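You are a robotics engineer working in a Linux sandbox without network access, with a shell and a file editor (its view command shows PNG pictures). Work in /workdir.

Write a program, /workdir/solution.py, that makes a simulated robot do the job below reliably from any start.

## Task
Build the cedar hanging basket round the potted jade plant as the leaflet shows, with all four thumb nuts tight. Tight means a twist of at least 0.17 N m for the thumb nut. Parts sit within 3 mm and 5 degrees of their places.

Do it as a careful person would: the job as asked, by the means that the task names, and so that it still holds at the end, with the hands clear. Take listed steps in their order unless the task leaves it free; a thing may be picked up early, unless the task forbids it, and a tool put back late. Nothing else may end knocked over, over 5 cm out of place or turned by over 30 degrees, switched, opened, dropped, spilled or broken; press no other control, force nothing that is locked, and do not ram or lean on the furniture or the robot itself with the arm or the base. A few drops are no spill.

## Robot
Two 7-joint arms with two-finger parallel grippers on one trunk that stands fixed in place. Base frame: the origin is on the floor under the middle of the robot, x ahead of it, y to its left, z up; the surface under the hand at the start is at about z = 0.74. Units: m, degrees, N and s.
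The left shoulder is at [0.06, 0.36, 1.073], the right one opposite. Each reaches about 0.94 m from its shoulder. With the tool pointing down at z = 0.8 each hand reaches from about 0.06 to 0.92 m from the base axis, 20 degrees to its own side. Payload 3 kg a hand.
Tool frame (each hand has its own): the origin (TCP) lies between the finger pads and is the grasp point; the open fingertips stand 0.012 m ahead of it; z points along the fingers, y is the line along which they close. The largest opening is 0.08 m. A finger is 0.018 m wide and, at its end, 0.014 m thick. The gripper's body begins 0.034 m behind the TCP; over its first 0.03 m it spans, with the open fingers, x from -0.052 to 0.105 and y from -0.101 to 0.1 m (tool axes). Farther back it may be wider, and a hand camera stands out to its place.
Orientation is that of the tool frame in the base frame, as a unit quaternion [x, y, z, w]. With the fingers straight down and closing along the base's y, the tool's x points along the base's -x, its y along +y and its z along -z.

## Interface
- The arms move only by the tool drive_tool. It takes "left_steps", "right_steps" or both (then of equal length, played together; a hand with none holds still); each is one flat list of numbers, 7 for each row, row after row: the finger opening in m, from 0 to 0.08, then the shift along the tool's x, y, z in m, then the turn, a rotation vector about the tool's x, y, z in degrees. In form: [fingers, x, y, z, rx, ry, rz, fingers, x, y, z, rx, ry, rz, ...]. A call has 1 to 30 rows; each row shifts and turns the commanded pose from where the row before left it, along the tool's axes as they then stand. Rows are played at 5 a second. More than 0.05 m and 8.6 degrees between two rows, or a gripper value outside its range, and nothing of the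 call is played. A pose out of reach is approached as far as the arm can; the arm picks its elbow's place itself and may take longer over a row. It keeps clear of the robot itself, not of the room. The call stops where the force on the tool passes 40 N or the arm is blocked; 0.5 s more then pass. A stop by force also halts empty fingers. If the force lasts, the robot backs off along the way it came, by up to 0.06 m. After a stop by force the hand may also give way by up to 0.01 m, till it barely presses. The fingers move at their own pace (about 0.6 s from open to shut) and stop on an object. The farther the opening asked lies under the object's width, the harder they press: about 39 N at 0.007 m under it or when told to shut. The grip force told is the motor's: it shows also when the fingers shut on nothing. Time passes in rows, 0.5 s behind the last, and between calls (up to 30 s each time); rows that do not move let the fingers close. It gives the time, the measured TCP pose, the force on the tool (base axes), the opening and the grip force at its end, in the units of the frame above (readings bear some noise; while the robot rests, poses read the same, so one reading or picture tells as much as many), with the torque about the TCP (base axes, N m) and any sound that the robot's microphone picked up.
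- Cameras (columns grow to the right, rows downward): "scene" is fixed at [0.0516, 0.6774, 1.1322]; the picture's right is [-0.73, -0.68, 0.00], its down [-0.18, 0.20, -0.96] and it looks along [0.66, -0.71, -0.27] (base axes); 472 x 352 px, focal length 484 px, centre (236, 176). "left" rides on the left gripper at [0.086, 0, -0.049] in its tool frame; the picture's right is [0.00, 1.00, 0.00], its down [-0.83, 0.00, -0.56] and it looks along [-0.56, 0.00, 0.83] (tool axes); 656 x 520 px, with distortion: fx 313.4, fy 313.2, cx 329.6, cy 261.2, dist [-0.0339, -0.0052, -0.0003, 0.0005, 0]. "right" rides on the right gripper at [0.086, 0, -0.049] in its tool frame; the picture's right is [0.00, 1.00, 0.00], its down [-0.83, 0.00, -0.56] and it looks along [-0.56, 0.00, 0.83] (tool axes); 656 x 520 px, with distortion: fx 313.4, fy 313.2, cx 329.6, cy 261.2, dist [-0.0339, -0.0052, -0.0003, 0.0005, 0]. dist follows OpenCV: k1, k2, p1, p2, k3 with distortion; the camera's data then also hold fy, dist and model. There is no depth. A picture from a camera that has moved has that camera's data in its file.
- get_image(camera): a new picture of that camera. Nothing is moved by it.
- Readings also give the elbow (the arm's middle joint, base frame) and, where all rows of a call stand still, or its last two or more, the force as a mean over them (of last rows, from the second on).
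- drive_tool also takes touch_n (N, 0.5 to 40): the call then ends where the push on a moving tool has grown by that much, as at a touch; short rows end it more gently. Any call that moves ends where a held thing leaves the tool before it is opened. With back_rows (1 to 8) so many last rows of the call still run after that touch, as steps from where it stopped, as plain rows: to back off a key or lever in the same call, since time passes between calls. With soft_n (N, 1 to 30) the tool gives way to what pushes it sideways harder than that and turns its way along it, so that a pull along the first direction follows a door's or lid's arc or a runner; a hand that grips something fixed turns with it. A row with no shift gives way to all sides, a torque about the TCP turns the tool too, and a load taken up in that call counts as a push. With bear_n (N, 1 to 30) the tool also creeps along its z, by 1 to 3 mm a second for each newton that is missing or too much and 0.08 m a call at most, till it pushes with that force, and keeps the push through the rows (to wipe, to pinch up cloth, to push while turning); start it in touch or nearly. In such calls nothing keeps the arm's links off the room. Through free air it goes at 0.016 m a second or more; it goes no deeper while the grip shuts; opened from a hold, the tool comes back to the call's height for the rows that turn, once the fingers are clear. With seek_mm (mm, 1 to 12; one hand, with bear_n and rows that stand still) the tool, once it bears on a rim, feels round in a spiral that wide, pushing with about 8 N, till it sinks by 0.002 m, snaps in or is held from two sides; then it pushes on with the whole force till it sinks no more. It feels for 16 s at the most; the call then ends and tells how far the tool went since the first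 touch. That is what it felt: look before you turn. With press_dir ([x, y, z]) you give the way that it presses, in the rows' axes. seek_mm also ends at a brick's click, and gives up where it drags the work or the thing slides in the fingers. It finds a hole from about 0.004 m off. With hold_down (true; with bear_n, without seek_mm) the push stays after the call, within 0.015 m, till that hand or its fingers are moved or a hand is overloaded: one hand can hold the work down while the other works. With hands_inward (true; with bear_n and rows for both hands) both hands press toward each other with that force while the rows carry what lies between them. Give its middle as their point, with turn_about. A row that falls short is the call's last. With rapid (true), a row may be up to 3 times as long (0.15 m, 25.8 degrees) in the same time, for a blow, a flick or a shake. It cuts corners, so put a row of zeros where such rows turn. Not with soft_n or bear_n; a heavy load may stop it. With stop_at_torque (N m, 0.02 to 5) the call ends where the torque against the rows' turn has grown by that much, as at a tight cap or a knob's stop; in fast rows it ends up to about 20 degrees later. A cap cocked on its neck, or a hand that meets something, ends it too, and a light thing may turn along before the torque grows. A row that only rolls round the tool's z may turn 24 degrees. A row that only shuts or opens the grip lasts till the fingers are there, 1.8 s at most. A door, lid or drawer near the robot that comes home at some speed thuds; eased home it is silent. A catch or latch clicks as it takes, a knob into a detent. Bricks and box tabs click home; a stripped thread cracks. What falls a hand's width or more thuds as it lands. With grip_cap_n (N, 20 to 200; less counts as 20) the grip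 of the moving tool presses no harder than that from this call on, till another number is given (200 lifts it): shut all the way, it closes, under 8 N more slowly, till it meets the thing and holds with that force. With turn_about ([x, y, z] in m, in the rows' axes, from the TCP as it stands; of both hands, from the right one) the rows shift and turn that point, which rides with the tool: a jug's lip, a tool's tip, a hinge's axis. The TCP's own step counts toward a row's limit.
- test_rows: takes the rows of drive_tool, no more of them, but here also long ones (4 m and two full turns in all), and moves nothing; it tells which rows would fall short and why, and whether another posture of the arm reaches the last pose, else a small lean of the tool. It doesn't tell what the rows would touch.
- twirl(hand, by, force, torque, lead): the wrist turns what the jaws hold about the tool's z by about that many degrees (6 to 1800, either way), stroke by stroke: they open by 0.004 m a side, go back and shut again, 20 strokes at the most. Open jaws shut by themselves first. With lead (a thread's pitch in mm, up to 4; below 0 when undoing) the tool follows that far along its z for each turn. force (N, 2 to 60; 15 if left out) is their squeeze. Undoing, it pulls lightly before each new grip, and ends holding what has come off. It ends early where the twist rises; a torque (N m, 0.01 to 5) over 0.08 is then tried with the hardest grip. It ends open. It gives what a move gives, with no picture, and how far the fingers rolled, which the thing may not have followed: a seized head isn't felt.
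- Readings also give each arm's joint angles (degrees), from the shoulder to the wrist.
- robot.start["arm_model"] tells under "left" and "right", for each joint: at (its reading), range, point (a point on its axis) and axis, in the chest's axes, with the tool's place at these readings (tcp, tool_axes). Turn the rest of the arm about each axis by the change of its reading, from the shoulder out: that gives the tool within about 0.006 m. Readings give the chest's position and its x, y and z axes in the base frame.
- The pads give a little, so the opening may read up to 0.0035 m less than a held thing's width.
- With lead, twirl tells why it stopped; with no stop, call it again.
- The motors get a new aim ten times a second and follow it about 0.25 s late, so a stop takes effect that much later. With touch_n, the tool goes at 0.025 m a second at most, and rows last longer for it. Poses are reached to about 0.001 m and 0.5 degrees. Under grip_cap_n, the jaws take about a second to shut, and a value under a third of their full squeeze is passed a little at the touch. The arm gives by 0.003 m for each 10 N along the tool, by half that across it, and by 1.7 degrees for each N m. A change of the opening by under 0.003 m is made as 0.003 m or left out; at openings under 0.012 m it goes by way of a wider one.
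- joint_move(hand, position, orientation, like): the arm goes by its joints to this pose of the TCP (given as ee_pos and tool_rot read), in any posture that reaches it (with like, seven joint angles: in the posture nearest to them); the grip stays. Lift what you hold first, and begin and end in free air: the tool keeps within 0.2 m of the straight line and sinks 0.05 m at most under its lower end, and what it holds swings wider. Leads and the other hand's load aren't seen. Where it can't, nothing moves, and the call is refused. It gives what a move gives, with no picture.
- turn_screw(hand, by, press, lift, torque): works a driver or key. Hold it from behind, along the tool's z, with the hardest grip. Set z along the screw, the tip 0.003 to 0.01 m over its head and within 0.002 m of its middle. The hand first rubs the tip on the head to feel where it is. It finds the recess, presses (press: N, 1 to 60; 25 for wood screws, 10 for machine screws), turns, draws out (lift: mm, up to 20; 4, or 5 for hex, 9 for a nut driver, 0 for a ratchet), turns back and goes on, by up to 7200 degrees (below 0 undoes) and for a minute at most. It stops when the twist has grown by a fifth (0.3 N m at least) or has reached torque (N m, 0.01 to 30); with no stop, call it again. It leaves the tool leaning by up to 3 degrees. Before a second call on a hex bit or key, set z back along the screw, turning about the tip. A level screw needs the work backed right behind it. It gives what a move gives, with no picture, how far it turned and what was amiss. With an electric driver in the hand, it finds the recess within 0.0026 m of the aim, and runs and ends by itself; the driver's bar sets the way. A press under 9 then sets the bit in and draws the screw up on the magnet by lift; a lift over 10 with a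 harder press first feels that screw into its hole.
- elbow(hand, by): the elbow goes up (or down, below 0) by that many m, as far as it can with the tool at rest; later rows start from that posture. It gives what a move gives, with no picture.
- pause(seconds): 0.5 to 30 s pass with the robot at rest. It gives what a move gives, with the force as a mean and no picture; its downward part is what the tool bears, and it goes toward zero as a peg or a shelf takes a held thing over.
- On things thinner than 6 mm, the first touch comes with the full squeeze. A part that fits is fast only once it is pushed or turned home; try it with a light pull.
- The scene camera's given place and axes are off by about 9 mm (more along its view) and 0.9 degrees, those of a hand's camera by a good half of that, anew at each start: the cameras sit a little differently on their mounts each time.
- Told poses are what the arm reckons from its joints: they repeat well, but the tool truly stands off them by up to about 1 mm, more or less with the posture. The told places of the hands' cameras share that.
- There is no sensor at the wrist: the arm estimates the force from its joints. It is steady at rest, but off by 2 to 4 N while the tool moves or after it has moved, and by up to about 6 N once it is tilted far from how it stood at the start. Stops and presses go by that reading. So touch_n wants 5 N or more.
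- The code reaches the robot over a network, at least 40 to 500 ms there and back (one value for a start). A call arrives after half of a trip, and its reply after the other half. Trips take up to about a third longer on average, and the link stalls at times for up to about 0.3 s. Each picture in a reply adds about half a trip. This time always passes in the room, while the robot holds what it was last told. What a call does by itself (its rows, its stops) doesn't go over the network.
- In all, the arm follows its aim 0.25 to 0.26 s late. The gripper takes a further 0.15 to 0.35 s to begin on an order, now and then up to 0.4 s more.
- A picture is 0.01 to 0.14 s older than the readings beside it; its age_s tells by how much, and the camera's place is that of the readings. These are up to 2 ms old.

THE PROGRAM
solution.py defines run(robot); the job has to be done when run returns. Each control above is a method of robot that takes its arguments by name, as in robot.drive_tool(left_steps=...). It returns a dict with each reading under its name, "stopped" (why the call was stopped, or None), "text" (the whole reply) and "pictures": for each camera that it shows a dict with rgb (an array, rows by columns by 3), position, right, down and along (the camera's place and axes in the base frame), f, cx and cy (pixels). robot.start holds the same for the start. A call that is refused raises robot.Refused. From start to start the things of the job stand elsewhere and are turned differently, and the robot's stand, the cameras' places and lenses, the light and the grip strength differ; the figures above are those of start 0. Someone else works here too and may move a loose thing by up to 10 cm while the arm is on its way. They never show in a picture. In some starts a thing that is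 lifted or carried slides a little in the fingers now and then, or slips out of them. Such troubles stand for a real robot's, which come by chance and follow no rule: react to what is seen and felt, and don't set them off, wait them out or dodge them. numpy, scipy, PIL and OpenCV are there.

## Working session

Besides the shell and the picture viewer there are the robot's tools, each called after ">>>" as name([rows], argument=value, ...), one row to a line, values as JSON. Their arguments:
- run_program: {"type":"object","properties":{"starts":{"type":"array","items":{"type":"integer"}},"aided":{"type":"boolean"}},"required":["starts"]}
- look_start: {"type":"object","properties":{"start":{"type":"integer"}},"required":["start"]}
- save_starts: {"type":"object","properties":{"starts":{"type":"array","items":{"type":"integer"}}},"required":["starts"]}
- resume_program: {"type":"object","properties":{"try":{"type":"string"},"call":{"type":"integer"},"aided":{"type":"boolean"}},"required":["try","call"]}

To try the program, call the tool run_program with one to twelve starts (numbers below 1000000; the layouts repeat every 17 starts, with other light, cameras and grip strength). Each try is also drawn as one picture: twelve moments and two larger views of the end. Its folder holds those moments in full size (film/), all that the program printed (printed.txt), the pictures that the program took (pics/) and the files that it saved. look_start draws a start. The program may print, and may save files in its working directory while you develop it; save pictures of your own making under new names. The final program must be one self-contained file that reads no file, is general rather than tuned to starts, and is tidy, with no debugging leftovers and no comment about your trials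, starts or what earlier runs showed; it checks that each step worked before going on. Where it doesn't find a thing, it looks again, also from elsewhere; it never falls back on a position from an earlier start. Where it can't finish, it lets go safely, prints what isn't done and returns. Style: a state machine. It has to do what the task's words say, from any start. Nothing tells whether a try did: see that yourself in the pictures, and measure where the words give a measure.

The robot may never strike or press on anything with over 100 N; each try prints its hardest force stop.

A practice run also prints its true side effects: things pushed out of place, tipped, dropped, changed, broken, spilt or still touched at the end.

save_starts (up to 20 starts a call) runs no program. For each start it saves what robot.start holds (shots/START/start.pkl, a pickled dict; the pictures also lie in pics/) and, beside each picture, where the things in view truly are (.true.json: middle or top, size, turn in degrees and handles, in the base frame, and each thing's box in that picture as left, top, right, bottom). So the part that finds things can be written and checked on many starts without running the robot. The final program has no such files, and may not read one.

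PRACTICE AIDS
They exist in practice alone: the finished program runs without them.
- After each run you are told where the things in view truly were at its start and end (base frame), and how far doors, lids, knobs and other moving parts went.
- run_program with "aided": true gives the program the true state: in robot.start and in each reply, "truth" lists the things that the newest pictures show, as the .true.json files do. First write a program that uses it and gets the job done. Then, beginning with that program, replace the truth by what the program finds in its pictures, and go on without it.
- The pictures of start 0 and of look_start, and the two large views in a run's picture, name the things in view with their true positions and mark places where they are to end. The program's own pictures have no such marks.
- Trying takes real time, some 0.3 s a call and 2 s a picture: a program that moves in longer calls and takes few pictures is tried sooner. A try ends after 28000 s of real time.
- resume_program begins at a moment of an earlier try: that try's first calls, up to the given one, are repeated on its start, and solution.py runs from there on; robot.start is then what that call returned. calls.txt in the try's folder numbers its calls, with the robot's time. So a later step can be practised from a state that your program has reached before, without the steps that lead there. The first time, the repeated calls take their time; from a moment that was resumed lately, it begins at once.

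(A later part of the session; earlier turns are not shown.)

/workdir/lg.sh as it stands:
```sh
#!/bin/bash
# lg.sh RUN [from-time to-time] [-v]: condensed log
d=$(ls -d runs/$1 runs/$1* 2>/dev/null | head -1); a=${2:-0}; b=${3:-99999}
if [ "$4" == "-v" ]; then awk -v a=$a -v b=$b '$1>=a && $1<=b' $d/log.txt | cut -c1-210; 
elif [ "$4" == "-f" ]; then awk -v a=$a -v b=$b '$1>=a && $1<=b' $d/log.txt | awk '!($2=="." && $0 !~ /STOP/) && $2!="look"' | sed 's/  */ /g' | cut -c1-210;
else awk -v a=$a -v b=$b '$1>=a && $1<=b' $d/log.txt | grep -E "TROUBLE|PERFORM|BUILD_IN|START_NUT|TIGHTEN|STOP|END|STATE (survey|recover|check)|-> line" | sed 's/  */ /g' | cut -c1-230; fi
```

```bash
cd /workdir && cat src/x_log.py; cat ov.py dev.py devw.py
```

```text
import pickle, time, builtins, os, copy, traceback
_LOG = open("log.txt", "w")
_CLOCK = [0.0]; _CALLS = [0]; _JOB = []; _TRUTH = [None]
def log(*a):
    _LOG.write("%7.1f " % _CLOCK[0] + " ".join(str(x) for x in a) + "\n"); _LOG.flush()
np.set_printoptions(precision=4, suppress=True, linewidth=200)
_read, _fit, _locate, _watch = Arm.read, fit, Hands.locate, Hands.watch
_COUNT = [0]
_NAMES = {"floor": "basket floor", "slat": "cedar slat", "plant": "potted jade plant", "hanger": "basket hanger", "nut": "thumb nut"}
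def _look2(self):
    r = self.robot.get_image(camera=self.name)
    v = View(r["pictures"][self.name], self.pose, self.width, self.lens)
    _COUNT[0] += 1; v.number = _COUNT[0]; _TRUTH[0] = r.get("truth")
    pic = dict(r["pictures"][self.name]); pic["rgb"] = cv2.imencode(".png", pic["rgb"], [cv2.IMWRITE_PNG_COMPRESSION, 1])[1]
    l = self.lens; told = self.pose; self.pose = v.tool
    W = _JOB[0].world if _JOB else None
    world = [(t.shape.name, t.pose.p, t.pose.R) for t in W.things] if W else []
    held = [i for i, t in enumerate(W.things) if t is self.load] if W else []
    pickle.dump(dict(hand=self.name, picture=pic, p=told.p, R=told.R, width=self.width, truth=r.get("truth"), clock=_CLOCK[0], world=world, held=held,
                     lens=(l.mount.p, l.mount.R, l.told_axes, l.balance)), open("v%03d.pkl" % _COUNT[0], "wb"))
    log("  look", _COUNT[0], self.name)
    return v
def _read2(self, reply):
    _read(self, reply); _CLOCK[0] = reply["clock"]
    extra = {k: v for k, v in reply.items() if not k.startswith(("left", "right", "chest")) and k not in ("stops so far", "text", "pictures", "truth", "clock", "stopped", "arm_model", "scene")}
    log("    .", _CALLS[0], self.name[0], self.pose.p, "yaw %.1f tilt %.1f" % (wrap(self.pose.yaw + 180), 180 - self.pose.tilt), "F", self.force, "Tz %.2f" % self.torque[2], "w", self.width, "g%.0f" % reply[self.name + "_gripper_force"],
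        "q", np.round(reply[self.name + '_joint angles']).astype(int), "el %.2f" % ((np.array(reply[self.name + "_elbow"]) - self.chain.shoulder) @ heading(bearing(self.chain.posture(self.pose).wrist.p - self.chain.shoulder) + 90)), "STOP " + str(self.stopped) if self.stopped else "", extra or "",
        {k: v for k, v in reply.items() if "short" in k} or "")
def truth_of(thing):
    T = [t for t in (_TRUTH[0] or []) if t["name"] == _NAMES[thing.shape.name]]
    if not T: return ""
    t = min(T, key=lambda t: np.linalg.norm(thing.middle - t["centre"]))
    return "ERR %s yaw %.1f tilt %.1f/%s" % (np.round(1000 * (thing.middle - t["centre"]), 1), wrap(thing.pose.yaw - t["yaw"], 180), thing.pose.tilt, t["tilt"])
_QUIET = [False]
def fit(thing, views, *a, **k):
    before = thing.pose; r = _fit(thing, views, *a, **k)
    if not _QUIET[0]:
        t = before.twist_to(thing.pose)
        log("      fit", thing.shape.name, "held" if k.get("frame") else [v.number for v in views], "%.2f/%d" % r, "by", np.round(1000 * t[:3], 1), np.round(np.degrees(t[3:]), 1), truth_of(thing))
    return r
Arm.look, Arm.read = _look2, _read2
def _traced(cls, name, show=lambda *a, **k: "", after=None):
    old = getattr(cls, name)
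    def new(self, *a, **k):
        log(name.upper(), show(*a, **k)); r = old(self, *a, **k)
        if after: log("  ->", name, after(r))
        return r
    setattr(cls, name, new)
def _say(m): return "%s %s %s %s yaw %.0f -> %s yaw %.0f open %.3f" % (m.arm.name, m.grip.use.name, m.thing.shape.name, m.thing.pose.p, m.thing.pose.yaw, m.goal.p, m.goal.yaw, m.grip.opening)
for _n in ("perform", "build_in", "start_nut"): _traced(Hands, _n, _say)
_traced(Hands, "line_up", after=lambda r: np.round(1000 * r, 2))
_traced(Hands, "tighten", lambda nut: nut.pose.p)
_traced(Hands, "put_away")
_SHAPES = {s.name: s for s in KIT}
def _dump(job, state):
    W = job.world
    if not W or any(a.load for a in job.arms): return
    pickle.dump(dict(state=state, level=W.level, free=np.packbits(W.free), fixed=W.fixed.astype(np.float32), goal=W.goal and (W.goal.p, W.goal.R), troubles=job.troubles,
                     things=[(t.shape.name, t.place.p, t.place.R, t.base is not None, t in W.tight) for t in W.things],
                     arms=[(a.pose.p, a.pose.R, a.opening, a.lens.mount.p, a.lens.mount.R, a.lens.told_axes, a.lens.balance) for a in job.arms], start=job.start),
                open("s%04d.pkl" % _CALLS[0], "wb"))
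def _stated(name):
    old = getattr(Job, name)
    def new(self):
        log("STATE", name, "call", _CALLS[0]); _dump(self, name.upper()); _QUIET[0] = name == "survey"; t = time.process_time()
        try: return old(self)
        except (Trouble, self.robot.Refused) as e:
            log("TROUBLE", e, "|", " ".join("%s:%d" % (f.name, f.lineno) for f in traceback.extract_tb(e.__traceback__)[1:] if f.name != "new")); raise
        finally:
            if name == "survey" and self.world:
                for x in self.world.things: log("      ", x.shape.name, x.pose.p, "%.0f %.0f" % (x.pose.yaw, x.pose.tilt), "built" if x.base else "")
    setattr(Job, name, new)
for _s in State:
    if _s is not State.DONE: _stated(_s.name.lower())
class _Counted:
    def __init__(self, robot): self._r = robot
    def __getattr__(self, name):
        x = getattr(self._r, name)
        if name in ("start", "Refused"): return x
        def call(*a, **k):
            _CALLS[0] += 1
            return x(*a, **k)
        return call
def restore(robot, path):
    d = pickle.load(open(path, "rb")); now = robot.start
    class R:
        start = d["start"]
    job = Job(R); job.robot = robot; job.start = d["start"]; job.troubles = d["troubles"]
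    for a, (p, R_, o, mp, mR, ta, b) in zip(job.arms, d["arms"]):
        a.robot = robot; a.angles = np.array(now[a.name + "_joint angles"], float); a.aim = a.pose = Pose(p, R_); a.opening = a.width = o; a.lens.mount = Pose(mp, mR); a.lens.told_axes = ta; a.lens.balance = b
    things = [Thing(_SHAPES[n], Pose(p, R_)) for n, p, R_, _, _ in d["things"]]
    W = job.world = World(job.arms, d["level"], things, np.unpackbits(d["free"])[:GRID[..., 0].size].reshape(GRID.shape[:2]) > 0, d["fixed"].astype(float))
    for t, x in zip(things, d["things"]):
        t.base = W.floor if x[3] else None
        if x[4]: W.tight.append(t)
    W.goal = d["goal"] and Pose(*d["goal"]); job.hands = Hands(W)
    return job, State[d["state"]]
RESUME = None; EXPERIMENT = None
def run(robot):
    robot = _Counted(robot)
    if RESUME:
        job, state = restore(robot, RESUME); _CALLS[0] = int(RESUME[-8:-4])
    else:
        job, state = Job(robot), State.SURVEY
        job.start = {k: v for k, v in robot.start.items() if k not in ("truth", "pictures")}
        job.start["pictures"] = {h: {k: v for k, v in robot.start["pictures"][h].items() if k != "rgb"} for h in HANDS}
    _JOB.append(job)
    try: EXPERIMENT(job, state) if EXPERIMENT else job.run(state)
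    finally: log("END cpu %.0f" % time.process_time())
# ov.py RUN shape n...: overlays of the world's thing (nearest to the view) on views
from dev import *
d=glob.glob("/workdir/runs/%s*"%sys.argv[1])[0]; ims=[]
for v in load_run(d,[int(i) for i in sys.argv[3:]],False):
    t=min([t for t in v.world if t.shape.name==sys.argv[2]],key=lambda t:np.linalg.norm(t.middle-v.tool.p))
    ims.append(overlay(t,v,v.world,int(os.environ.get("S",600))))
mont(ims,min(len(ims),int(os.environ.get("C",2))),"/workdir/v/m.png")
import sys, glob, pickle, json, os, re
import numpy as np, cv2
exec("".join(open(f).read() for f in sorted(glob.glob("/workdir/src/[0-9]*.py"))))
np.set_printoptions(precision=4, suppress=True, linewidth=200)
from mont import mont
def log(*a): pass
def load_view(f, lenses=None):
    d = pickle.load(open(f, "rb")); pic = dict(d["picture"]); pic["rgb"] = cv2.imdecode(pic["rgb"], 1)
    lens = None if lenses is None else lenses.get(d["hand"])
    if lens is None:
        lens = Lens.__new__(Lens); lens.mount = Pose(d["lens"][0], d["lens"][1]); lens.told_axes = d["lens"][2]; lens.balance = d["lens"][3]
        if lenses is not None: lenses[d["hand"]] = lens
    v = View(pic, Pose(d["p"], d["R"]), d["width"], lens); v.hand = d["hand"]; v.truth = d["truth"]; v.clock = d["clock"]; v.number = int(f[-7:-4])
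    v.world = [Thing({s.name: s for s in (FLOOR, SLAT, NUT, PLANT, HANGER)}[n], Pose(p, R)) for n, p, R in d.get("world", [])]
    v.load = [v.world[i] for i in d.get("held", [])]; v.held = [Thing(t.shape, t.pose) for t in v.load]
    for t in v.world:
        fl = next(x for x in v.world if x.shape is FLOOR)
        if t is not fl and t not in v.load and any((fl.pose.inverse() @ t.pose).gap(s)[0] < 0.004 for s in SEATS[t.shape]): t.rest_on(fl)
    return v
def rundir(n, start=None):
    return sorted(glob.glob("/workdir/runs/%03d_start%s" % (n, "*" if start is None else start)))[0]
def load_run(d, numbers=None, share=True):
    lenses = {} if share else None
    fs = sorted(glob.glob(d + "/v[0-9]*.pkl")) if numbers is None else [d + "/v%03d.pkl" % i for i in numbers]
    return [load_view(f, lenses) for f in fs]
def upright(v, label=True):
    im = v.rgb[::-1, ::-1, ::-1].copy()
    if label: cv2.putText(im, str(v.number), (5, 25), 0, 0.8, (0, 255, 255), 2)
    return im
def overlay(thing, view, scene=(), size=380, reach=0.004, materials=None):
    e = Edges(thing, view, scene, reach, materials, thing.pose.p)
    px = view.project(thing.cloud); lo, hi = px.min(0), px.max(0); c = (lo + hi) / 2; h = min((hi - lo).max() / 2 + 8, 330); k = size / (2 * h)
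    M = np.array([[-k, 0, size / 2 + k * c[0]], [0, -k, size / 2 + k * c[1]]])
    im = cv2.warpAffine(view.rgb[..., ::-1].copy(), M, (size, size), flags=cv2.INTER_CUBIC)
    for p, n, s in zip(e.pixels, e.normals, e.shift):
        a = M @ np.r_[p, 1]
        if np.isfinite(s):
            b = M @ np.r_[p + n * s, 1]; cv2.line(im, tuple((a * 16).astype(int)), tuple((b * 16).astype(int)), (0, 255, 255), 1, cv2.LINE_AA, 4)
        cv2.circle(im, tuple((a * 16).astype(int)), 16, (255, 255, 0) if np.isfinite(s) else (0, 0, 255), -1, cv2.LINE_AA, 4)
    cv2.putText(im, str(view.number), (5, 20), 0, 0.6, (0, 255, 255), 1)
    return im
class FakeRobot:
    def __init__(self, n=0): self.start = pickle.load(open("/workdir/shots/%d/start.pkl" % n, "rb"))
if __name__ == "__main__":
    d, cols, scale = sys.argv[1:4]
    d = d if "/" in d else glob.glob("/workdir/runs/%s*" % d)[0]
    mont([upright(v) for v in load_run(d, [int(i) for i in sys.argv[4:]])], int(cols), "/workdir/v/m.png", float(scale))
from dev import *
SH={s.name:s for s in KIT}
def restore(path):
    d=pickle.load(open(path,"rb"))
    class R: start=d["start"]
    arms=[Arm(R,h) for h in HANDS]
    for a,(p,R_,o,mp,mR,ta,b) in zip(arms,d["arms"]): a.aim=a.pose=Pose(p,R_); a.opening=a.width=o
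    things=[Thing(SH[n],Pose(p,R_)) for n,p,R_,_,_ in d["things"]]
    W=World(arms,d["level"],things,np.unpackbits(d["free"])[:GRID[...,0].size].reshape(GRID.shape[:2])>0,d["fixed"].astype(float))
    for t,x in zip(things,d["things"]): t.base=W.floor if x[3] else None
    return W
```

```bash
cd /workdir && ./lg.sh 031_start1015 1036 1078 -v | sed 's/  */ /g' | cut -c1-190; echo; ./lg.sh 031_start1016 884 895 -v | sed 's/  */ /g' | cut -c1-190;  echo; ./lg.sh 031_start1016 1226 1244 -v | sed 's/  */ /g' | cut -c1-190; echo;  ./lg.sh 031_start1016 1620 1652 -v | sed 's/  */ /g' | cut -c1-190
```

```text
 1037.5 . 455 l [0.6753 0.2017 0.7561] yaw -39.8 tilt 13.7 F [0.2 0.1 1.4] Tz 0.06 w 0.024 g36 q [ 16 42 -1 113 25 14 -48] el -0.01 
 1039.8 . 456 l [0.6755 0.2017 0.7763] yaw -39.8 tilt 13.7 F [0.5 0.7 1. ] Tz -0.07 w 0.024 g36 q [ 17 39 -1 114 24 16 -47] el -0.01 
 1039.8 look 124 left
 1039.8 fit nut held 1.00/36 by [-0.1 0. -0.2] [-0.1 -0.2 0. ] 
 1039.8 fit nut held 1.00/36 by [-0.2 0.2 7.9] [-0.2 -0.3 0. ] 
 1039.8 fit nut held 0.15/41 by [ 0.9 -0.8 7.2] [-2.6 -3.1 -0. ] 
 1039.8 LINE_UP 
 1044.2 . 458 l [0.4713 0.014 0.8775] yaw -51.5 tilt 13.9 F [-0.2 -1.5 0.8] Tz 0.02 w 0.024 g36 q [ 48 14 -7 139 16 14 -24] el -0.01 
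 1044.2 look 125 left
 1044.2 fit nut held 0.67/36 by [-0.1 0.1 0. ] [-0.1 -0.1 0. ] 
 1044.2 fit nut held 0.00/27 by [-3.7 4.2 4.2] [16.3 13.1 0. ] 
 1044.2 fit nut held 0.12/69 by [-0.6 0.8 -2.8] [ 2.1 1.6 -0. ] 
 1044.2 fit floor [125] 0.66/194 by [ 0.4 -0.2 0.1] [0. 0. 0.1] 
 1044.2 fit floor [125] 0.82/50 by [-0.2 -0.6 -0.2] [ 0. 0. -0.2] 
 1047.0 . 460 l [ 0.4579 -0.0502 0.8661] yaw -51.5 tilt 13.9 F [-0.5 -0.3 0.4] Tz 0.04 w 0.024 g36 q [ 54 19 -7 132 12 15 -15] el -0.02 
 1047.0 look 126 left
 1047.0 fit nut held 0.92/36 by [-0.1 0.2 0.1] [0. 0. 0.] 
 1047.0 fit nut held 0.92/36 by [-0.2 0.3 8.1] [-0.1 -0.1 -0. ] 
 1047.0 fit nut held 0.06/69 by [-0.5 0.8 -2.7] [1.9 1.5 0.1] 
 1047.0 fit floor [126] 0.69/182 by [0.1 1.1 0.2] [0. 0. 0.2] 
 1047.0 fit floor [125, 126] 0.85/86 by [-0. -0.5 -0. ] [ 0. 0. -0.1] 
 1049.2 . 462 l [ 0.459 -0.0496 0.8672] yaw -51.5 tilt 13.9 F [-0.6 0. 2. ] Tz 0.12 w 0.024 g36 q [ 54 19 -7 132 12 15 -15] el -0.01 
 1049.2 look 127 left
 1049.2 fit nut held 0.92/36 by [-0.1 0.2 0.1] [0.1 0. 0. ] 
 1049.2 fit nut held 0.89/36 by [-0.3 0.4 8.2] [-0. -0. 0.1] 
 1049.2 fit nut held 0.13/71 by [-0.6 0.8 -3.6] [2.2 1.7 0.1] 
 1049.2 fit floor [127] 0.72/186 by [0.1 0.6 0.1] [0. 0. 0.1] 
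 1049.2 fit floor [125, 127] 0.88/90 by [-0.1 -0.4 -0.1] [ 0. 0. -0.1] 
 1049.2 -> line_up [-0.27 0.01 0. ]
 1051.7 . 464 l [ 0.4594 -0.0494 0.8628] yaw -51.5 tilt 13.9 F [0.7 1. 1.6] Tz 0.15 w 0.0238 g36 q [ 53 20 -7 132 12 15 -16] el -0.01 STOP stopped in row 7 (left hand): the force on the tool
 1069.3 . 465 l [ 0.4593 -0.0524 0.8561] yaw -52.5 tilt 14.4 F [2.4 3.4 8.9] Tz 0.14 w 0.0238 g36 q [ 51 21 -4 132 11 13 -16] el -0.01 {'the left tool went since the first touch': [0.0008, -
 1069.3 look 128 left
 1069.3 fit nut held 0.94/35 by [-0.2 0.3 0.7] [ 0.2 0.3 -0. ] 
 1069.3 fit nut held 0.94/35 by [-0.4 0.5 8.8] [ 0.2 0.2 -0. ] 
 1069.3 fit nut held 0.00/41 by [ 1.4 0.4 -6. ] [2.3 0.8 0.2] 
 1071.6 . 467 l [ 0.4565 -0.0534 0.8737] yaw -51.5 tilt 13.9 F [ 0.7 -0.5 1. ] Tz -0.06 w 0.0348 g0 q [ 52 18 -6 132 10 16 -13] el -0.01 
 1073.2 . 468 l [ 0.4563 -0.0529 0.9132] yaw -51.5 tilt 13.9 F [ 1.5 -0.5 0.1] Tz -0.02 w 0.0348 g0 q [ 53 13 -7 132 8 21 -11] el -0.01 
 1073.2 look 129 left
 1073.2 fit nut [129] 0.89/79 by [ 0.8 -0.8 -0.5] [-0.8 -0.7 -0. ] 
 1073.2 fit nut [129] 0.89/79 by [ 0.1 -0.2 -0.2] [-0.4 -0.4 -0. ] 
 1073.2 TROUBLE the nut does not sit on its rod | nuts:2385 start_nut:2180
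 1073.2 STATE recover call 469
 1075.3 . 470 l [ 0.4563 -0.0531 0.9331] yaw -51.5 tilt 13.9 F [ 0.5 0.5 -0.4] Tz -0.16 w 0.0429 g0 q [ 54 11 -7 132 6 24 -10] el -0.01 
 1076.9 . 471 l [ 0.456 -0.0528 0.9733] yaw -51.5 tilt 13.9 F [0.8 0.5 0.2] Tz -0.04 w 0.0429 g0 q [ 54 6 -7 131 4 29 -9] el -0.00 
 1076.9 STATE survey call 471

 886.0 . 439 l [ 0.6126 -0.0003 0.8763] yaw -136.9 tilt 25.3 F [-0.1 -1. -1.4] Tz -0.08 w 0.0352 g0 q [ 29 38 -2 93 28 62 -126] el -0.00 
 887.6 . 440 l [0.6126 0.0003 0.9167] yaw -136.9 tilt 25.3 F [ 0.2 -1.1 1.3] Tz 0.06 w 0.0352 g0 q [ 30 34 -3 92 28 66 -124] el -0.01 
 887.6 look 131 left
 887.6 fit nut [131] 0.86/81 by [-0.7 -0.4 -0.1] [-0.8 0.5 0. ] 
 887.6 fit nut [131] 0.89/81 by [-0.1 -0.1 -0.1] [-0.1 0. 0. ] 
 887.6 STATE nuts call 441
 887.6 TIGHTEN [ 0.6126 -0.0006 0.8481]
 889.5 . 442 l [ 0.6126 -0.0006 0.9164] yaw -137.5 tilt 25.6 F [-0.5 -1.3 1.5] Tz 0.14 w 0.0352 g0 q [ 30 34 -3 92 28 66 -125] el -0.01 
 889.5 look 132 left
 889.5 fit nut [132] 0.85/81 by [0.4 0.3 0. ] [ 0. 0. -0.] 
 889.5 fit nut [132] 0.85/81 by [0. 0. 0.] [ 0. 0. -0.] 
 893.6 . 444 l [ 0.6128 -0.0011 0.8574] yaw -137.6 tilt 26.2 F [ 0.3 -0.5 0.4] Tz 0.06 w 0.0352 g0 q [ 29 40 -2 92 30 61 -128] el -0.00 
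 893.6 look 133 left
 893.6 fit nut [133] 0.38/56 by [-0.2 -0.4 0.3] [ 0. 0. -0.] 
 893.6 TROUBLE the nut is not where it should be | nuts:2382 tighten:2189 reach_for:1976 locate:1925
 893.6 STATE recover call 445

 1226.2 . 565 l [0.464 0.0686 0.8762] yaw -47.6 tilt 14.1 F [ 0.9 -0.4 0.8] Tz -0.13 w 0.0241 g22 q [ 62 10 -23 146 27 12 -33] el -0.03 
 1227.1 . 566 l [0.4641 0.0686 0.8761] yaw -47.6 tilt 14.1 F [ 0.7 -0.4 1. ] Tz -0.12 w 0.0241 g22 q [ 62 10 -23 146 27 12 -33] el -0.03 
 1227.1 look 158 left
 1227.1 fit nut held 0.71/34 by [ 0.1 -0.1 -0.1] [0.1 0.1 0. ] 
 1227.1 fit nut held 0.71/34 by [-0.4 0.5 8.1] [0.2 0.2 0. ] 
 1227.1 fit nut held 0.08/66 by [-0.2 0.3 -2.5] [0.9 0.8 0. ] 
 1227.1 fit floor [158] 0.65/200 by [ 0.2 0. -0.3] [0. 0. 0.] 
 1227.1 fit floor [158] 0.90/50 by [ 0.1 -1.5 -0.4] [ 0. 0. -0.3] 
 1229.7 . 568 l [0.4537 0.0049 0.8655] yaw -47.6 tilt 14.1 F [-1. -0.1 -0.1] Tz 0.07 w 0.0241 g22 q [ 68 16 -22 140 27 13 -26] el -0.04 
 1229.7 look 159 left
 1229.7 fit nut held 0.74/34 by [-0.2 0.2 0.1] [0.1 0.1 0. ] 
 1229.7 fit nut held 0.74/34 by [-0.5 0.6 8.2] [ 0.1 0.1 -0. ] 
 1229.7 fit nut held 0.07/68 by [-1. 0.9 -3.4] [2.8 2.7 0. ] 
 1229.7 fit floor [159] 0.63/206 by [-0.2 1.7 0.3] [0. 0. 0.3] 
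 1229.7 fit floor [158, 159] 0.91/97 by [-0.1 -0.7 -0.2] [ 0. 0. -0.2] 
 1229.7 -> line_up [0.11 0.22 0. ]
 1232.4 . 570 l [0.4538 0.0052 0.8556] yaw -47.6 tilt 14.1 F [0.9 0. 0.1] Tz 0.21 w 0.0239 g22 q [ 66 17 -20 139 29 12 -28] el -0.04 STOP stopped in row 9 (left hand): the force on the tool 
 1232.4 look 160 left
 1232.4 fit nut held 0.68/34 by [ 0. -0. 0.] [-0.1 -0.1 -0. ] 
 1232.4 fit nut held 0.68/34 by [-0.3 0.3 8.1] [-0.1 -0.1 -0. ] 
 1232.4 fit nut held 0.00/38 by [0. 0. 0.] [0. 0. 0.] 
 1234.5 . 572 l [0.4531 0.0057 0.8756] yaw -47.6 tilt 14.1 F [-0.8 -0.3 0.5] Tz -0.01 w 0.0348 g0 q [ 69 14 -24 140 25 14 -24] el -0.04 
 1236.0 . 573 l [0.4541 0.0055 0.9156] yaw -47.6 tilt 14.1 F [-1.1 -0.3 0.8] Tz -0.17 w 0.0348 g0 q [ 73 8 -29 140 14 19 -17] el -0.02 
 1236.0 look 161 left
 1236.0 fit nut [161] 0.88/78 by [ 0.6 -0.5 -0.7] [-1.4 -0.8 -0. ] 
 1236.0 fit nut [161] 0.88/78 by [ 0.1 -0.2 -0.2] [-0.6 -0.4 -0. ] 
 1236.0 STATE nuts call 574
 1236.0 TIGHTEN [0.4542 0.005 0.8477]
 1237.1 . 575 l [0.4541 0.0056 0.9155] yaw -47.6 tilt 14.1 F [-1.4 -0.2 0.9] Tz -0.17 w 0.0348 g0 q [ 73 8 -29 140 15 19 -17] el -0.02 
 1238.9 . 576 l [0.4539 0.0044 0.9166] yaw -47.6 tilt 14.1 F [-1.1 -0.7 0.9] Tz -0.16 w 0.0348 g0 q [ 73 8 -29 140 14 19 -16] el -0.02 
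 1239.7 . 577 l [0.4539 0.0044 0.9165] yaw -47.6 tilt 14.1 F [-1.1 -0.6 0.8] Tz -0.15 w 0.0348 g0 q [ 73 8 -29 140 14 19 -16] el -0.02 
 1239.7 look 162 left
 1239.7 fit nut [162] 0.87/79 by [-0.3 0.3 0.4] [0. 0. 0.] 
 1239.7 fit nut [162] 0.87/79 by [-0.1 0.1 0.1] [0. 0. 0.] 
 1243.8 . 579 l [0.4532 0.0057 0.8571] yaw -47.4 tilt 13.7 F [ 0.3 -0.4 1.7] Tz 0.13 w 0.0348 g0 q [ 65 17 -20 139 28 12 -27] el -0.04 
 1243.8 look 163 left
 1243.8 fit nut [163] 0.38/71 by [-0.5 0.2 0.3] [ 0. 0. -0.] 
 1243.8 TROUBLE the nut is not where it should be | nuts:2382 tighten:2189 reach_for:1976 locate:1925
 1243.8 STATE recover call 580

 1620.6 . 712 r [ 0.4472 -0.2183 0.8798] yaw 41.9 tilt 14.8 F [-0.4 0.1 0.2] Tz -0.14 w 0.0244 g21 q [ -7 -2 32 160 36 10 -52] el 0.01 
 1620.6 look 188 right
 1620.6 fit nut held 0.47/36 by [-0.1 -0. 0. ] [ 0.1 -0.2 -0. ] 
 1620.6 fit nut held 0.00/40 by [0. 0. 0.] [0. 0. 0.] 
 1620.6 fit nut held 0.11/63 by [-0.7 -0.7 -2.6] [-1.7 1.8 0.1] 
 1620.6 fit floor [188] 0.65/171 by [ 0.7 0.5 -0. ] [0. 0. 0.] 
 1620.6 fit floor [188] 0.88/26 by [ 0.3 0.3 -0.1] [ 0. 0. -0.] 
 1623.2 . 714 r [ 0.4449 -0.153 0.8678] yaw 41.9 tilt 14.8 F [-1.9 -0.8 -0.4] Tz -0.19 w 0.0244 g22 q [ -4 4 34 158 15 5 -27] el -0.01 
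 1623.2 look 189 right
 1623.2 fit nut held 0.75/36 by [-0.1 -0.1 0.1] [ 0.3 -0.4 -0. ] 
 1623.2 fit nut held 0.47/38 by [0.3 0.2 7.8] [ 1.8 -2. -0. ] 
 1623.2 fit nut held 0.11/54 by [-1. -1. -3.1] [-2.4 2.6 0. ] 
 1623.2 fit floor [189] 0.57/174 by [-0.2 -0.5 -0.4] [0. 0. 0.1] 
 1623.2 fit floor [188, 189] 0.74/50 by [-0.2 -0.2 0.5] [ 0. 0. -0.] 
 1625.2 . 716 r [ 0.4446 -0.1546 0.8685] yaw 41.9 tilt 14.1 F [-1.7 -1. -0.7] Tz -0.04 w 0.0244 g22 q [ -4 3 34 158 14 6 -27] el -0.01 
 1625.2 look 190 right
 1625.2 fit nut held 0.72/36 by [-0.1 -0.1 0. ] [-0.1 0.1 -0. ] 
 1625.2 fit nut held 0.72/36 by [-0.3 -0.3 8.1] [ 0.1 -0.2 -0. ] 
 1625.2 fit nut held 0.00/52 by [0. 0. 0.] [0. 0. 0.] 
 1625.2 fit floor [190] 0.58/172 by [ 0.1 0.1 -0.4] [ 0. 0. -0.] 
 1625.2 fit floor [188, 190] 0.73/48 by [-0. 0. 0.5] [ 0. 0. -0.] 
 1627.2 . 718 r [ 0.4452 -0.1534 0.8683] yaw 41.9 tilt 14.1 F [-1.3 -1.4 -1.4] Tz -0.07 w 0.0244 g22 q [ -4 4 34 158 13 6 -26] el -0.01 
 1627.2 look 191 right
 1627.2 fit nut held 0.72/36 by [-0.1 -0.1 0.1] [ 0. -0. -0.] 
 1627.2 fit nut held 0.42/38 by [0.4 0.3 7.7] [ 2. -2.3 -0.1] 
 1627.2 fit nut held 0.00/54 by [-1.2 -0.7 -3.4] [-2.1 2.5 0.1] 
 1627.2 fit floor [191] 0.59/173 by [ 0.1 0.2 -0.6] [0. 0. 0.] 
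 1627.2 fit floor [188, 191] 0.78/50 by [-0. -0. 0.5] [ 0. 0. -0.] 
 1627.2 -> line_up [-0.04 -0.09 0. ]
 1629.0 . 720 r [ 0.4453 -0.1539 0.864 ] yaw 41.9 tilt 14.1 F [-0.8 -0.2 0.1] Tz -0.15 w 0.0244 g22 q [ -4 4 33 158 11 5 -25] el -0.02 STOP stopped in row 5 (right hand): the force on the to
 1646.6 . 721 r [ 0.4442 -0.1519 0.8557] yaw 41.2 tilt 14.0 F [-9.7 0.3 11. ] Tz -0.06 w 0.0244 g22 q [ 0 6 28 158 6 3 -20] el -0.02 {'the right tool went since the first touch': [-0.0005, 0
 1646.6 look 192 right
 1646.6 fit nut held 0.69/36 by [-0.3 -0.2 2.3] [0.1 0. 0. ] 
 1646.6 fit nut held 0.67/36 by [-0.4 -0.3 10.4] [ 0.6 -0.7 0. ] 
 1646.6 fit nut held 0.00/37 by [-1.5 0.1 0.3] [-1.3 2.3 0.1] 
 1648.5 . 723 r [ 0.4456 -0.1536 0.8721] yaw 42.1 tilt 14.2 F [-1.6 -0.3 -0.8] Tz -0.11 w 0.0355 g0 q [ -4 3 34 158 14 7 -27] el -0.01 
 1650.1 . 724 r [ 0.4454 -0.1535 0.9123] yaw 42.2 tilt 14.0 F [-1.8 0.5 -0.6] Tz -0.25 w 0.0355 g0 q [ -3 -6 34 157 23 16 -33] el 0.02 
 1650.1 look 193 right
 1650.1 fit nut [193] 0.75/79 by [-0. 0.2 0. ] [ 0.8 -1.3 -0. ] 
 1650.1 fit nut [193] 0.72/79 by [ 0.1 0.1 -0.1] [ 0.4 -0.5 0. ] 
 1650.1 STATE nuts call 725
 1650.1 TIGHTEN [ 0.4444 -0.1513 0.8484]
 1651.2 . 726 r [ 0.4454 -0.1535 0.9123] yaw 42.2 tilt 14.0 F [-1.8 0.5 -0.6] Tz -0.26 w 0.0355 g0 q [ -3 -6 34 157 23 16 -33] el 0.02 
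```

```bash
cd /workdir && cat src/16_fit.py; sed -n 1,254p src/12_shapes.py | grep -n -A32 "^def nut_shape\|^NUT \|def make_nut" | head -70
```

```text
# ---------------------------------------------------------------- fitting shapes to pictures

# How far a pose may give in a fit: m along and degrees about the base's axes.
ON_TABLE = (0.01, 0.01, 0, 0, 0, 6.0)
STANDING = (0.01, 0.01, 0.001, 0, 0, 6.0)
KNOWN = (0.003, 0.003, 0.001, 0, 0, 1.5)
SEATED = (0.002, 0.002, 0.002, 2.0, 2.0, 2.0)
ANYHOW = (0.01, 0.01, 0.01, 8.0, 8.0, 8.0)


def first_hits(eye, rays, things):
    """For each ray (of unit length) the depth and the material of the first thing that it meets."""
    depth, material = np.full(len(rays), np.inf), np.full(len(rays), "", "U8")
    for thing in things:
        offset = thing.middle - eye
        near = np.flatnonzero(offset @ offset - (rays @ offset) ** 2 < thing.shape.radius ** 2)
        if len(near):
            own_eye, own_rays = thing.pose.inverse()(eye), rays[near] @ thing.pose.R + 1e-12
            for part in thing.shape.solids:
                hit = part.depth(own_eye, own_rays)
                closer = hit < depth[near]
                depth[near[closer]], material[near[closer]] = hit[closer], part.material
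    return depth, material


class Edges:
    """The outline of a thing where a view can show it, and how far off it the picture's own edges lie."""

    def __init__(self, thing, view, scene, reach, material, pivot):
        eye, pose = view.camera.p, thing.pose
        on_end = thing.shape is SLAT and abs(pose.R[2, 0]) > 0.9      # then the light shines through its holes
        parts = [part for part in (thing.shape.solids if on_end else thing.shape.marks) if material in (None, part.material)]
        outlines = [part.outline(pose.inverse()(eye)) for part in parts]
        points, along, outward = (np.vstack(column) @ pose.R.T for column in zip(*outlines))
        points = points + pose.p
        material = np.repeat([part.material for part in parts], [len(outline[0]) for outline in outlines])
        pixels = view.project(points)
        slopes = (view.project(points + 1e-4 * np.eye(3)[:, None]) - pixels) / 1e-4
        normals = unit(np.einsum("ni,inj->nj", along, slopes))[:, ::-1] * [1, -1]
        normals *= np.where(np.einsum("ni,inj,nj->n", outward, slopes, normals) < 0, -1, 1)[:, None]
        distance = np.linalg.norm(points - eye, axis=1)
        light = np.where(np.isin(material, ("wood", "brass")), view.sample("red", (pixels - 2.5 * normals)[None])[0] / 110, 1)
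        keep = np.flatnonzero((view.sample("open", pixels[None])[0] > 0.99) & (light > 0.28))
        beside = pixels[keep] + np.where(np.isin(material[keep], ("hole", "soil")), 0, 2.0)[:, None] * normals[keep]
        depth, behind = first_hits(eye, unit(view.rays(beside)), [thing] + view.held + [t for t in scene if t is not thing])
        keep = keep[(depth > distance[keep] - 0.002) & (behind != material[keep])]
        self.material, self.pixels, self.normals = material[keep], pixels[keep], normals[keep]
        self.scale = view.focal[0] / distance[keep]
        slope = np.einsum("inj,nj->ni", slopes[:, keep], self.normals)
        self.jacobian = np.hstack([slope, np.cross(points[keep] - pivot, slope)])
        self.shift = np.full(len(keep), np.nan)
        for name in np.unique(self.material):
            rows = self.material == name
            spans, (chart, least) = np.clip(reach * self.scale[rows], 2.0, 30.0), CONTRASTS[name]
            least = least * np.clip(light[keep][rows], 0.45, 1)[:, None]
            self.shift[rows] = strongest_step(view, chart, least, self.pixels[rows], self.normals[rows], spans)


def strongest_step(view, name, least, pixels, normals, spans):
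    """How far along each normal (pixels) a map steps down by at least `least`; NaN where it doesn't."""
    steps = np.arange(-np.ceil(spans.max()) - 2, np.ceil(spans.max()) + 2.1, 0.5)
    line = pixels[:, None] + steps[:, None] * normals[:, None]
    drop = ndimage.correlate1d(view.sample(name, line) / least, [0.25, 0.4, 0.35, 0, -0.35, -0.4, -0.25], 1)
    shown = ndimage.minimum_filter1d(view.sample("open", line), 7, 1) > 0.99
    peak = shown & (drop > 1) & (drop >= ndimage.maximum_filter1d(drop, 3, 1)) & (np.abs(steps) <= spans[:, None])
    worth = np.where(peak, drop * np.exp(-(steps / spans[:, None]) ** 2), 0)
    best = np.clip(worth.argmax(1), 1, len(steps) - 2)
    before, top, after = (drop[np.arange(len(best)), best + k] for k in (-1, 0, 1))
    fine = 0.25 * (before - after) / np.minimum(before - 2 * top + after, -1e-6)
    return np.where(peak.any(1), steps[best] + fine, np.nan)


def fit(thing, views, scene=(), give=ON_TABLE, reaches=(0.006, 0.003, 0.0015), material=None, frame=None, riders=()):
    """Moves a thing's pose till its outline lies on the edges in the views; it gives along and about `frame`.

    Returns the share of the visible outline that found an edge, and the number of visible outline points.
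    """
    frame = frame or Pose(thing.pose.p)
    give = np.kron(np.eye(2), frame.R) * np.r_[give[:3], np.radians(give[3:])]
    give[:3] += np.cross(give[3:].T, thing.pose.p - frame.p).T
    moved, share, count = np.zeros(6), 0.0, 0
    for reach in reaches:
        edges = [Edges(part, view, scene, reach, material, thing.pose.p) for view in views for part in (thing, *riders)]
        shift, scale = (np.concatenate([getattr(e, name) for e in edges] + [[]]) for name in ("shift", "scale"))
        found, count = np.isfinite(shift), len(shift)
        if found.sum() < 6:
            return 0.0, count
        jacobian = np.vstack([e.jacobian for e in edges])[found] @ give
        shift, scale = shift[found], scale[found]
        step = np.zeros(6)
        for slack in np.geomspace(0.6, 0.15, 6):
            weight = 1 / (1 + ((jacobian @ step - shift) / np.maximum(0.6, slack * reach * scale)) ** 2)
            step = np.linalg.solve(jacobian.T * weight @ jacobian + np.eye(6), jacobian.T * weight @ shift - moved)
        thing.pose, moved = thing.pose.nudged(give @ step), moved + step
        share = np.sum(np.abs(jacobian @ step - shift) < np.maximum(1.2, 0.001 * scale)) / count
    return share, count


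def best_views(thing, views, count=6):
    """The views that show most of a thing, and largest."""
    def worth(view):
        points = thing.pose(thing.shape.cloud[::max(1, len(thing.shape.cloud) // 60)])
        return view.at("open", points).mean() ** 2 / np.linalg.norm(view.camera.p - thing.middle)
    return [view for view in sorted(views, key=worth, reverse=True)[:count] if worth(view) > 0.1]
190:NUT = Shape("nut", [Bar("brass", -0.008 * UP, -0.003 * UP, 0.0079), Bar("brass", -0.003 * UP, 0.0063 * UP, 0.0126),
191-                    Bar("brass", 0.0063 * UP, 0.008 * UP, 0.0126, 0.0116, 0.27), Bar("mirror", 0.008 * UP, 0.00802 * UP, 0.0116)],
192-            [Hole(z * NUT_HEIGHT / 2 * UP, z * UP, 0.0032) for z in (-1, 1)])
193-PLANT = Shape("plant", [Bar("tub", 0 * UP, 0.0857 * UP, 0.0355, 0.046), Bar("pot", 0.0857 * UP, 0.0915 * UP, 0.0497),
194-                        Bar("trunk", 0.092 * UP, 0.14 * UP, 0.008)]
195-              + [Block("leaves", (0, y, 0.125), (0.036, 0.032, 0.062)) for y in (-0.028, 0.028)], [Brim(0.0915 * UP, 0.0466)])
196-RAILS = [flat_pose(side * ROD_OFFSET, 0, RAIL_TOP - SLAT_SIDE / 2, 90) for side in (-1, 1)]
197-KIT = {FLOOR: 1, SLAT: 6, PLANT: 1, HANGER: 1, NUT: 4}
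198-NUT_TILTS = (67, 90)                  # a nut on its side lies at one of these
199-
200-
201-def lying(shape, axes, place, level):
202-    """The pose of a shape that has these axes and touches the table."""
203-    return Pose(at_height(place, level - (shape.cloud @ axes[2]).min()), axes)
204-
205-
206-def ways_to_lie(shape, pose, level):
207-    """The poses in which a part may have come to lie near a pose."""
208-    turn = spin("z", pose.yaw)
209-    ways = [(np.eye(3), 0.0)]
210-    if shape is SLAT:
211-        ways = product((np.eye(3), spin("x", 90)), np.arange(-0.096, 0.1, 0.012))
212-    if shape is NUT:
213-        ways += [(spin("y", 180), 0.0)] + [(spin("z", yaw) @ spin("y", tilt), 0.0) for tilt in NUT_TILTS for yaw in range(0, 360, 30)]
214-    return [lying(shape, turn @ axes, pose.p + along * turn[:, 0], level) for axes, along in ways]
215-
216-
217-class Thing:
218-    """A part of the kit. It rides on its base: the floor once it is built in, an arm while it is held."""
219-
220-    def __init__(self, shape, pose, base=None):
221-        self.shape, self.base = shape, base
222-        self.pose = pose
```

```bash
cd /workdir && S=640 python3 ov.py 031_start1015 floor 125 127 128 129
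```

```text
(no output)
```

View /workdir/v/m.png

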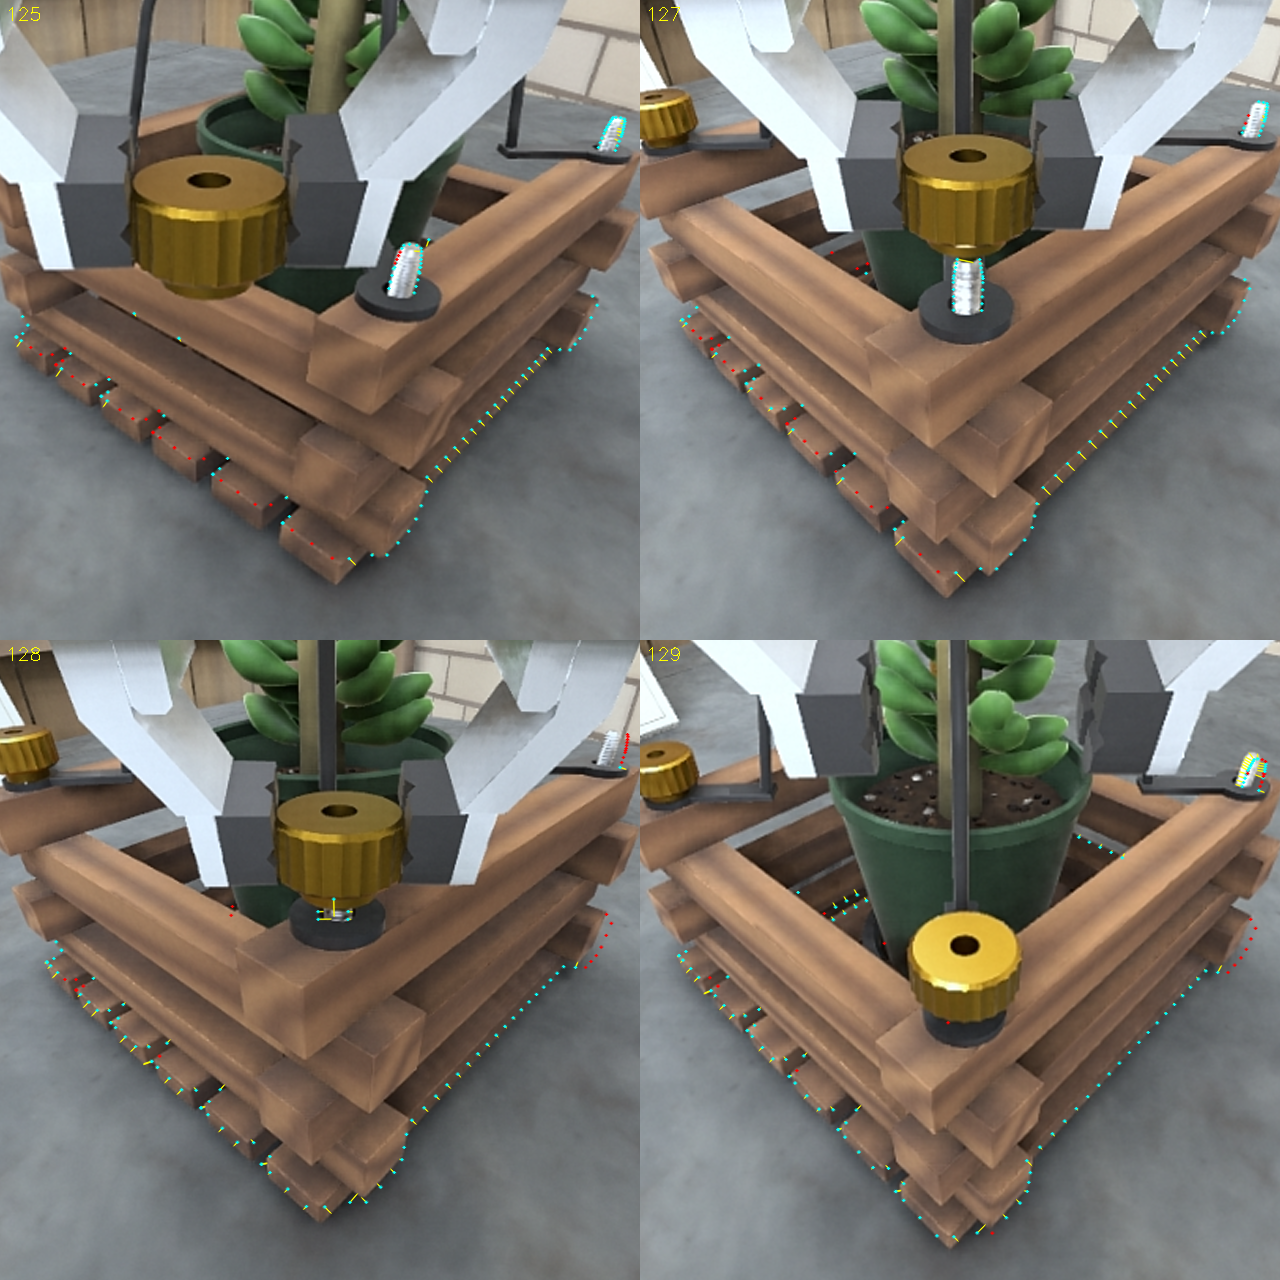

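```bash
cd /workdir && S=400 C=3 python3 ov.py 031_start1016 nut 132 133 163 188 189 125; sed -n 1,131p src/15_view.py
```

```text
# ---------------------------------------------------------------- cameras

BLENDS = {"red": (1, 0, 0), "blue": (0, 0, 1), "warm": (1, 0, -1), "gold": (0, 1, -1), "lush": (-1.3, 1, 0)}


def camera_axes(picture):
    return Rotation.from_matrix(np.stack([picture["right"], picture["down"], picture["along"]], 1)).as_matrix()


class Lens:
    """What stays the same for a hand's camera: its mount in the tool frame and its colour cast."""

    def __init__(self, picture, tool):
        self.mount = tool.inverse() @ Pose(picture["position"], camera_axes(picture))
        self.told_axes = self.mount.R
        self.balance = np.ones(3, np.float32)

    def balance_on(self, views):
        """Takes the commonest colour, that of the table, for grey."""
        pixels = np.vstack([view.rgb[20:340:6, 20:-20:6].reshape(-1, 3) for view in views]) + 4.0
        tints = np.log(pixels / pixels[:, 1:2])
        tint = np.median(tints, 0)
        for _ in range(4):
            tint = np.median(tints[np.abs(tints - tint).max(1) < 0.06], 0)
        self.balance = np.exp(-tint).astype(np.float32)


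class View:
    """A picture of a hand's camera, with projection and maps of the materials in it."""

    def __init__(self, picture, tool, opening, lens):
        self.rgb = np.asarray(picture["rgb"])
        self.lens, self.opening, self.told = lens, opening, tool
        self.axes = camera_axes(picture)
        self.focal = np.array([picture["f"], picture.get("fy", picture["f"])], float)
        self.centre = np.array([picture["cx"], picture["cy"]], float) - 0.5
        self.dist = np.array(picture.get("dist", np.zeros(5)), float)
        self.size = np.array(self.rgb.shape[1::-1])
        self.maps, self.held = {}, []

    @property
    def tool(self):
        return Pose(self.told.p, self.axes @ self.lens.told_axes.T)

    @property
    def camera(self):
        return self.tool @ self.lens.mount

    def distort(self, x, y):
        k1, k2, p1, p2, k3 = self.dist
        r = x * x + y * y
        gain = 1 + r * (k1 + r * (k2 + r * k3))
        return x * gain + 2 * p1 * x * y + p2 * (r + 2 * x * x), y * gain + p1 * (r + 2 * y * y) + 2 * p2 * x * y

    def project(self, points):
        camera = self.camera
        q = (np.asarray(points) - camera.p) @ camera.R
        depth = np.maximum(q[..., 2], 1e-4)
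        x, y = self.distort(np.clip(q[..., 0] / depth, -1.4, 1.4), np.clip(q[..., 1] / depth, -1.4, 1.4))
        return np.stack([x, y], -1) * self.focal + self.centre

    def rays(self, pixels):
        wanted = (np.asarray(pixels, float) - self.centre) / self.focal
        flat = wanted.copy()
        for _ in range(6):
            flat += wanted - np.stack(self.distort(flat[..., 0], flat[..., 1]), -1)
        return np.concatenate([flat, np.ones_like(flat[..., :1])], -1) @ self.camera.R.T

    def on_plane(self, pixels, z):
        rays, eye = self.rays(pixels), self.camera.p
        return eye + rays * (z - eye[2]) / np.minimum(rays[..., 2:], -1e-6)

    def sample(self, name, pixels):
        """A map's values at pixel places (an array of rows by columns by 2); zero outside the picture."""
        pixels = np.asarray(pixels, np.float32)
        if not pixels.size:
            return pixels[..., 0]
        return cv2.remap(self.map(name), pixels[..., 0], pixels[..., 1], cv2.INTER_LINEAR)

    def at(self, name, points):
        return self.sample(name, self.project(points)[None])[0]

    def map(self, name):
        if name not in self.maps:
            self.maps[name] = np.ascontiguousarray(self.compute(name), np.float32)
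        return self.maps[name]

    def compute(self, name):
        if name == "open":
            return self.unhidden()
        colour = self.rgb * self.lens.balance
        if name in BLENDS:
            return colour @ np.float32(BLENDS[name])
        red, green, blue = np.moveaxis(cv2.GaussianBlur(colour, (0, 0), 0.8) + 4, -1, 0)
        ruddy, yellow = np.log(red / green), np.log(green / blue)
        if name == "wood":
            return (ruddy > 0.13) & (yellow > 0.03) & (yellow < 0.22 + 0.9 * ruddy) & (red > 30)
        if name == "brass":
            return (yellow > 0.3 + 0.9 * np.maximum(ruddy, 0)) & (ruddy > -0.12) & (red > 40)
        if name == "green":
            return (ruddy < -0.16) & (yellow > 0.08)
        grey = (np.abs(ruddy) < 0.09) & (np.abs(yellow - 0.01) < 0.11)
        level = np.median(green[grey & (self.map("open") > 0)]) if grey.mean() > 0.02 else 120.0
        if name == "table":
            return grey & (green > 0.5 * level) & (green < 1.45 * level)
        if name == "white":
            return (np.abs(ruddy) < 0.14) & (np.abs(yellow) < 0.25) & (green > min(1.3 * level, 225))
        if name == "wire":
            return np.clip(cv2.medianBlur(np.clip(red, 0, 255).astype(np.uint8), 21) / red - 1, 0, 0.6) * (ruddy < 0.15)
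        raise ValueError(name)

    def unhidden(self):
        """One where the hand's own fingers and body are not in the way."""
        mask = np.zeros(self.rgb.shape[:2], np.uint8)
        mask[3:-3, 3:-3] = 1
        for low, high in finger_boxes(self.opening) + [((-0.02, -0.1, -0.045), (0.02, 0.1, -0.032))]:
            corners = self.tool(box_surface(np.array(low) - 0.001, np.array(high) + 0.001, 0.01))
            cv2.fillConvexPoly(mask, cv2.convexHull(self.project(corners).astype(np.int32)), 0)
        return mask


def finger_boxes(opening):
    """Boxes (low and high corner, tool frame) round both fingers."""
    boxes = []
    for inner, outer, top, bottom, half in ((0.0, 0.0145, -0.006, 0.012, 0.009), (0.0, 0.02, -0.014, -0.006, 0.0095),
                                            (0.009, 0.027, -0.034, -0.014, 0.0105)):
        inner, outer = inner + opening / 2, outer + opening / 2
        boxes += [((-half, inner, top), (half, outer, bottom)), ((-half, -outer, top), (half, -inner, bottom))]
    return boxes
```

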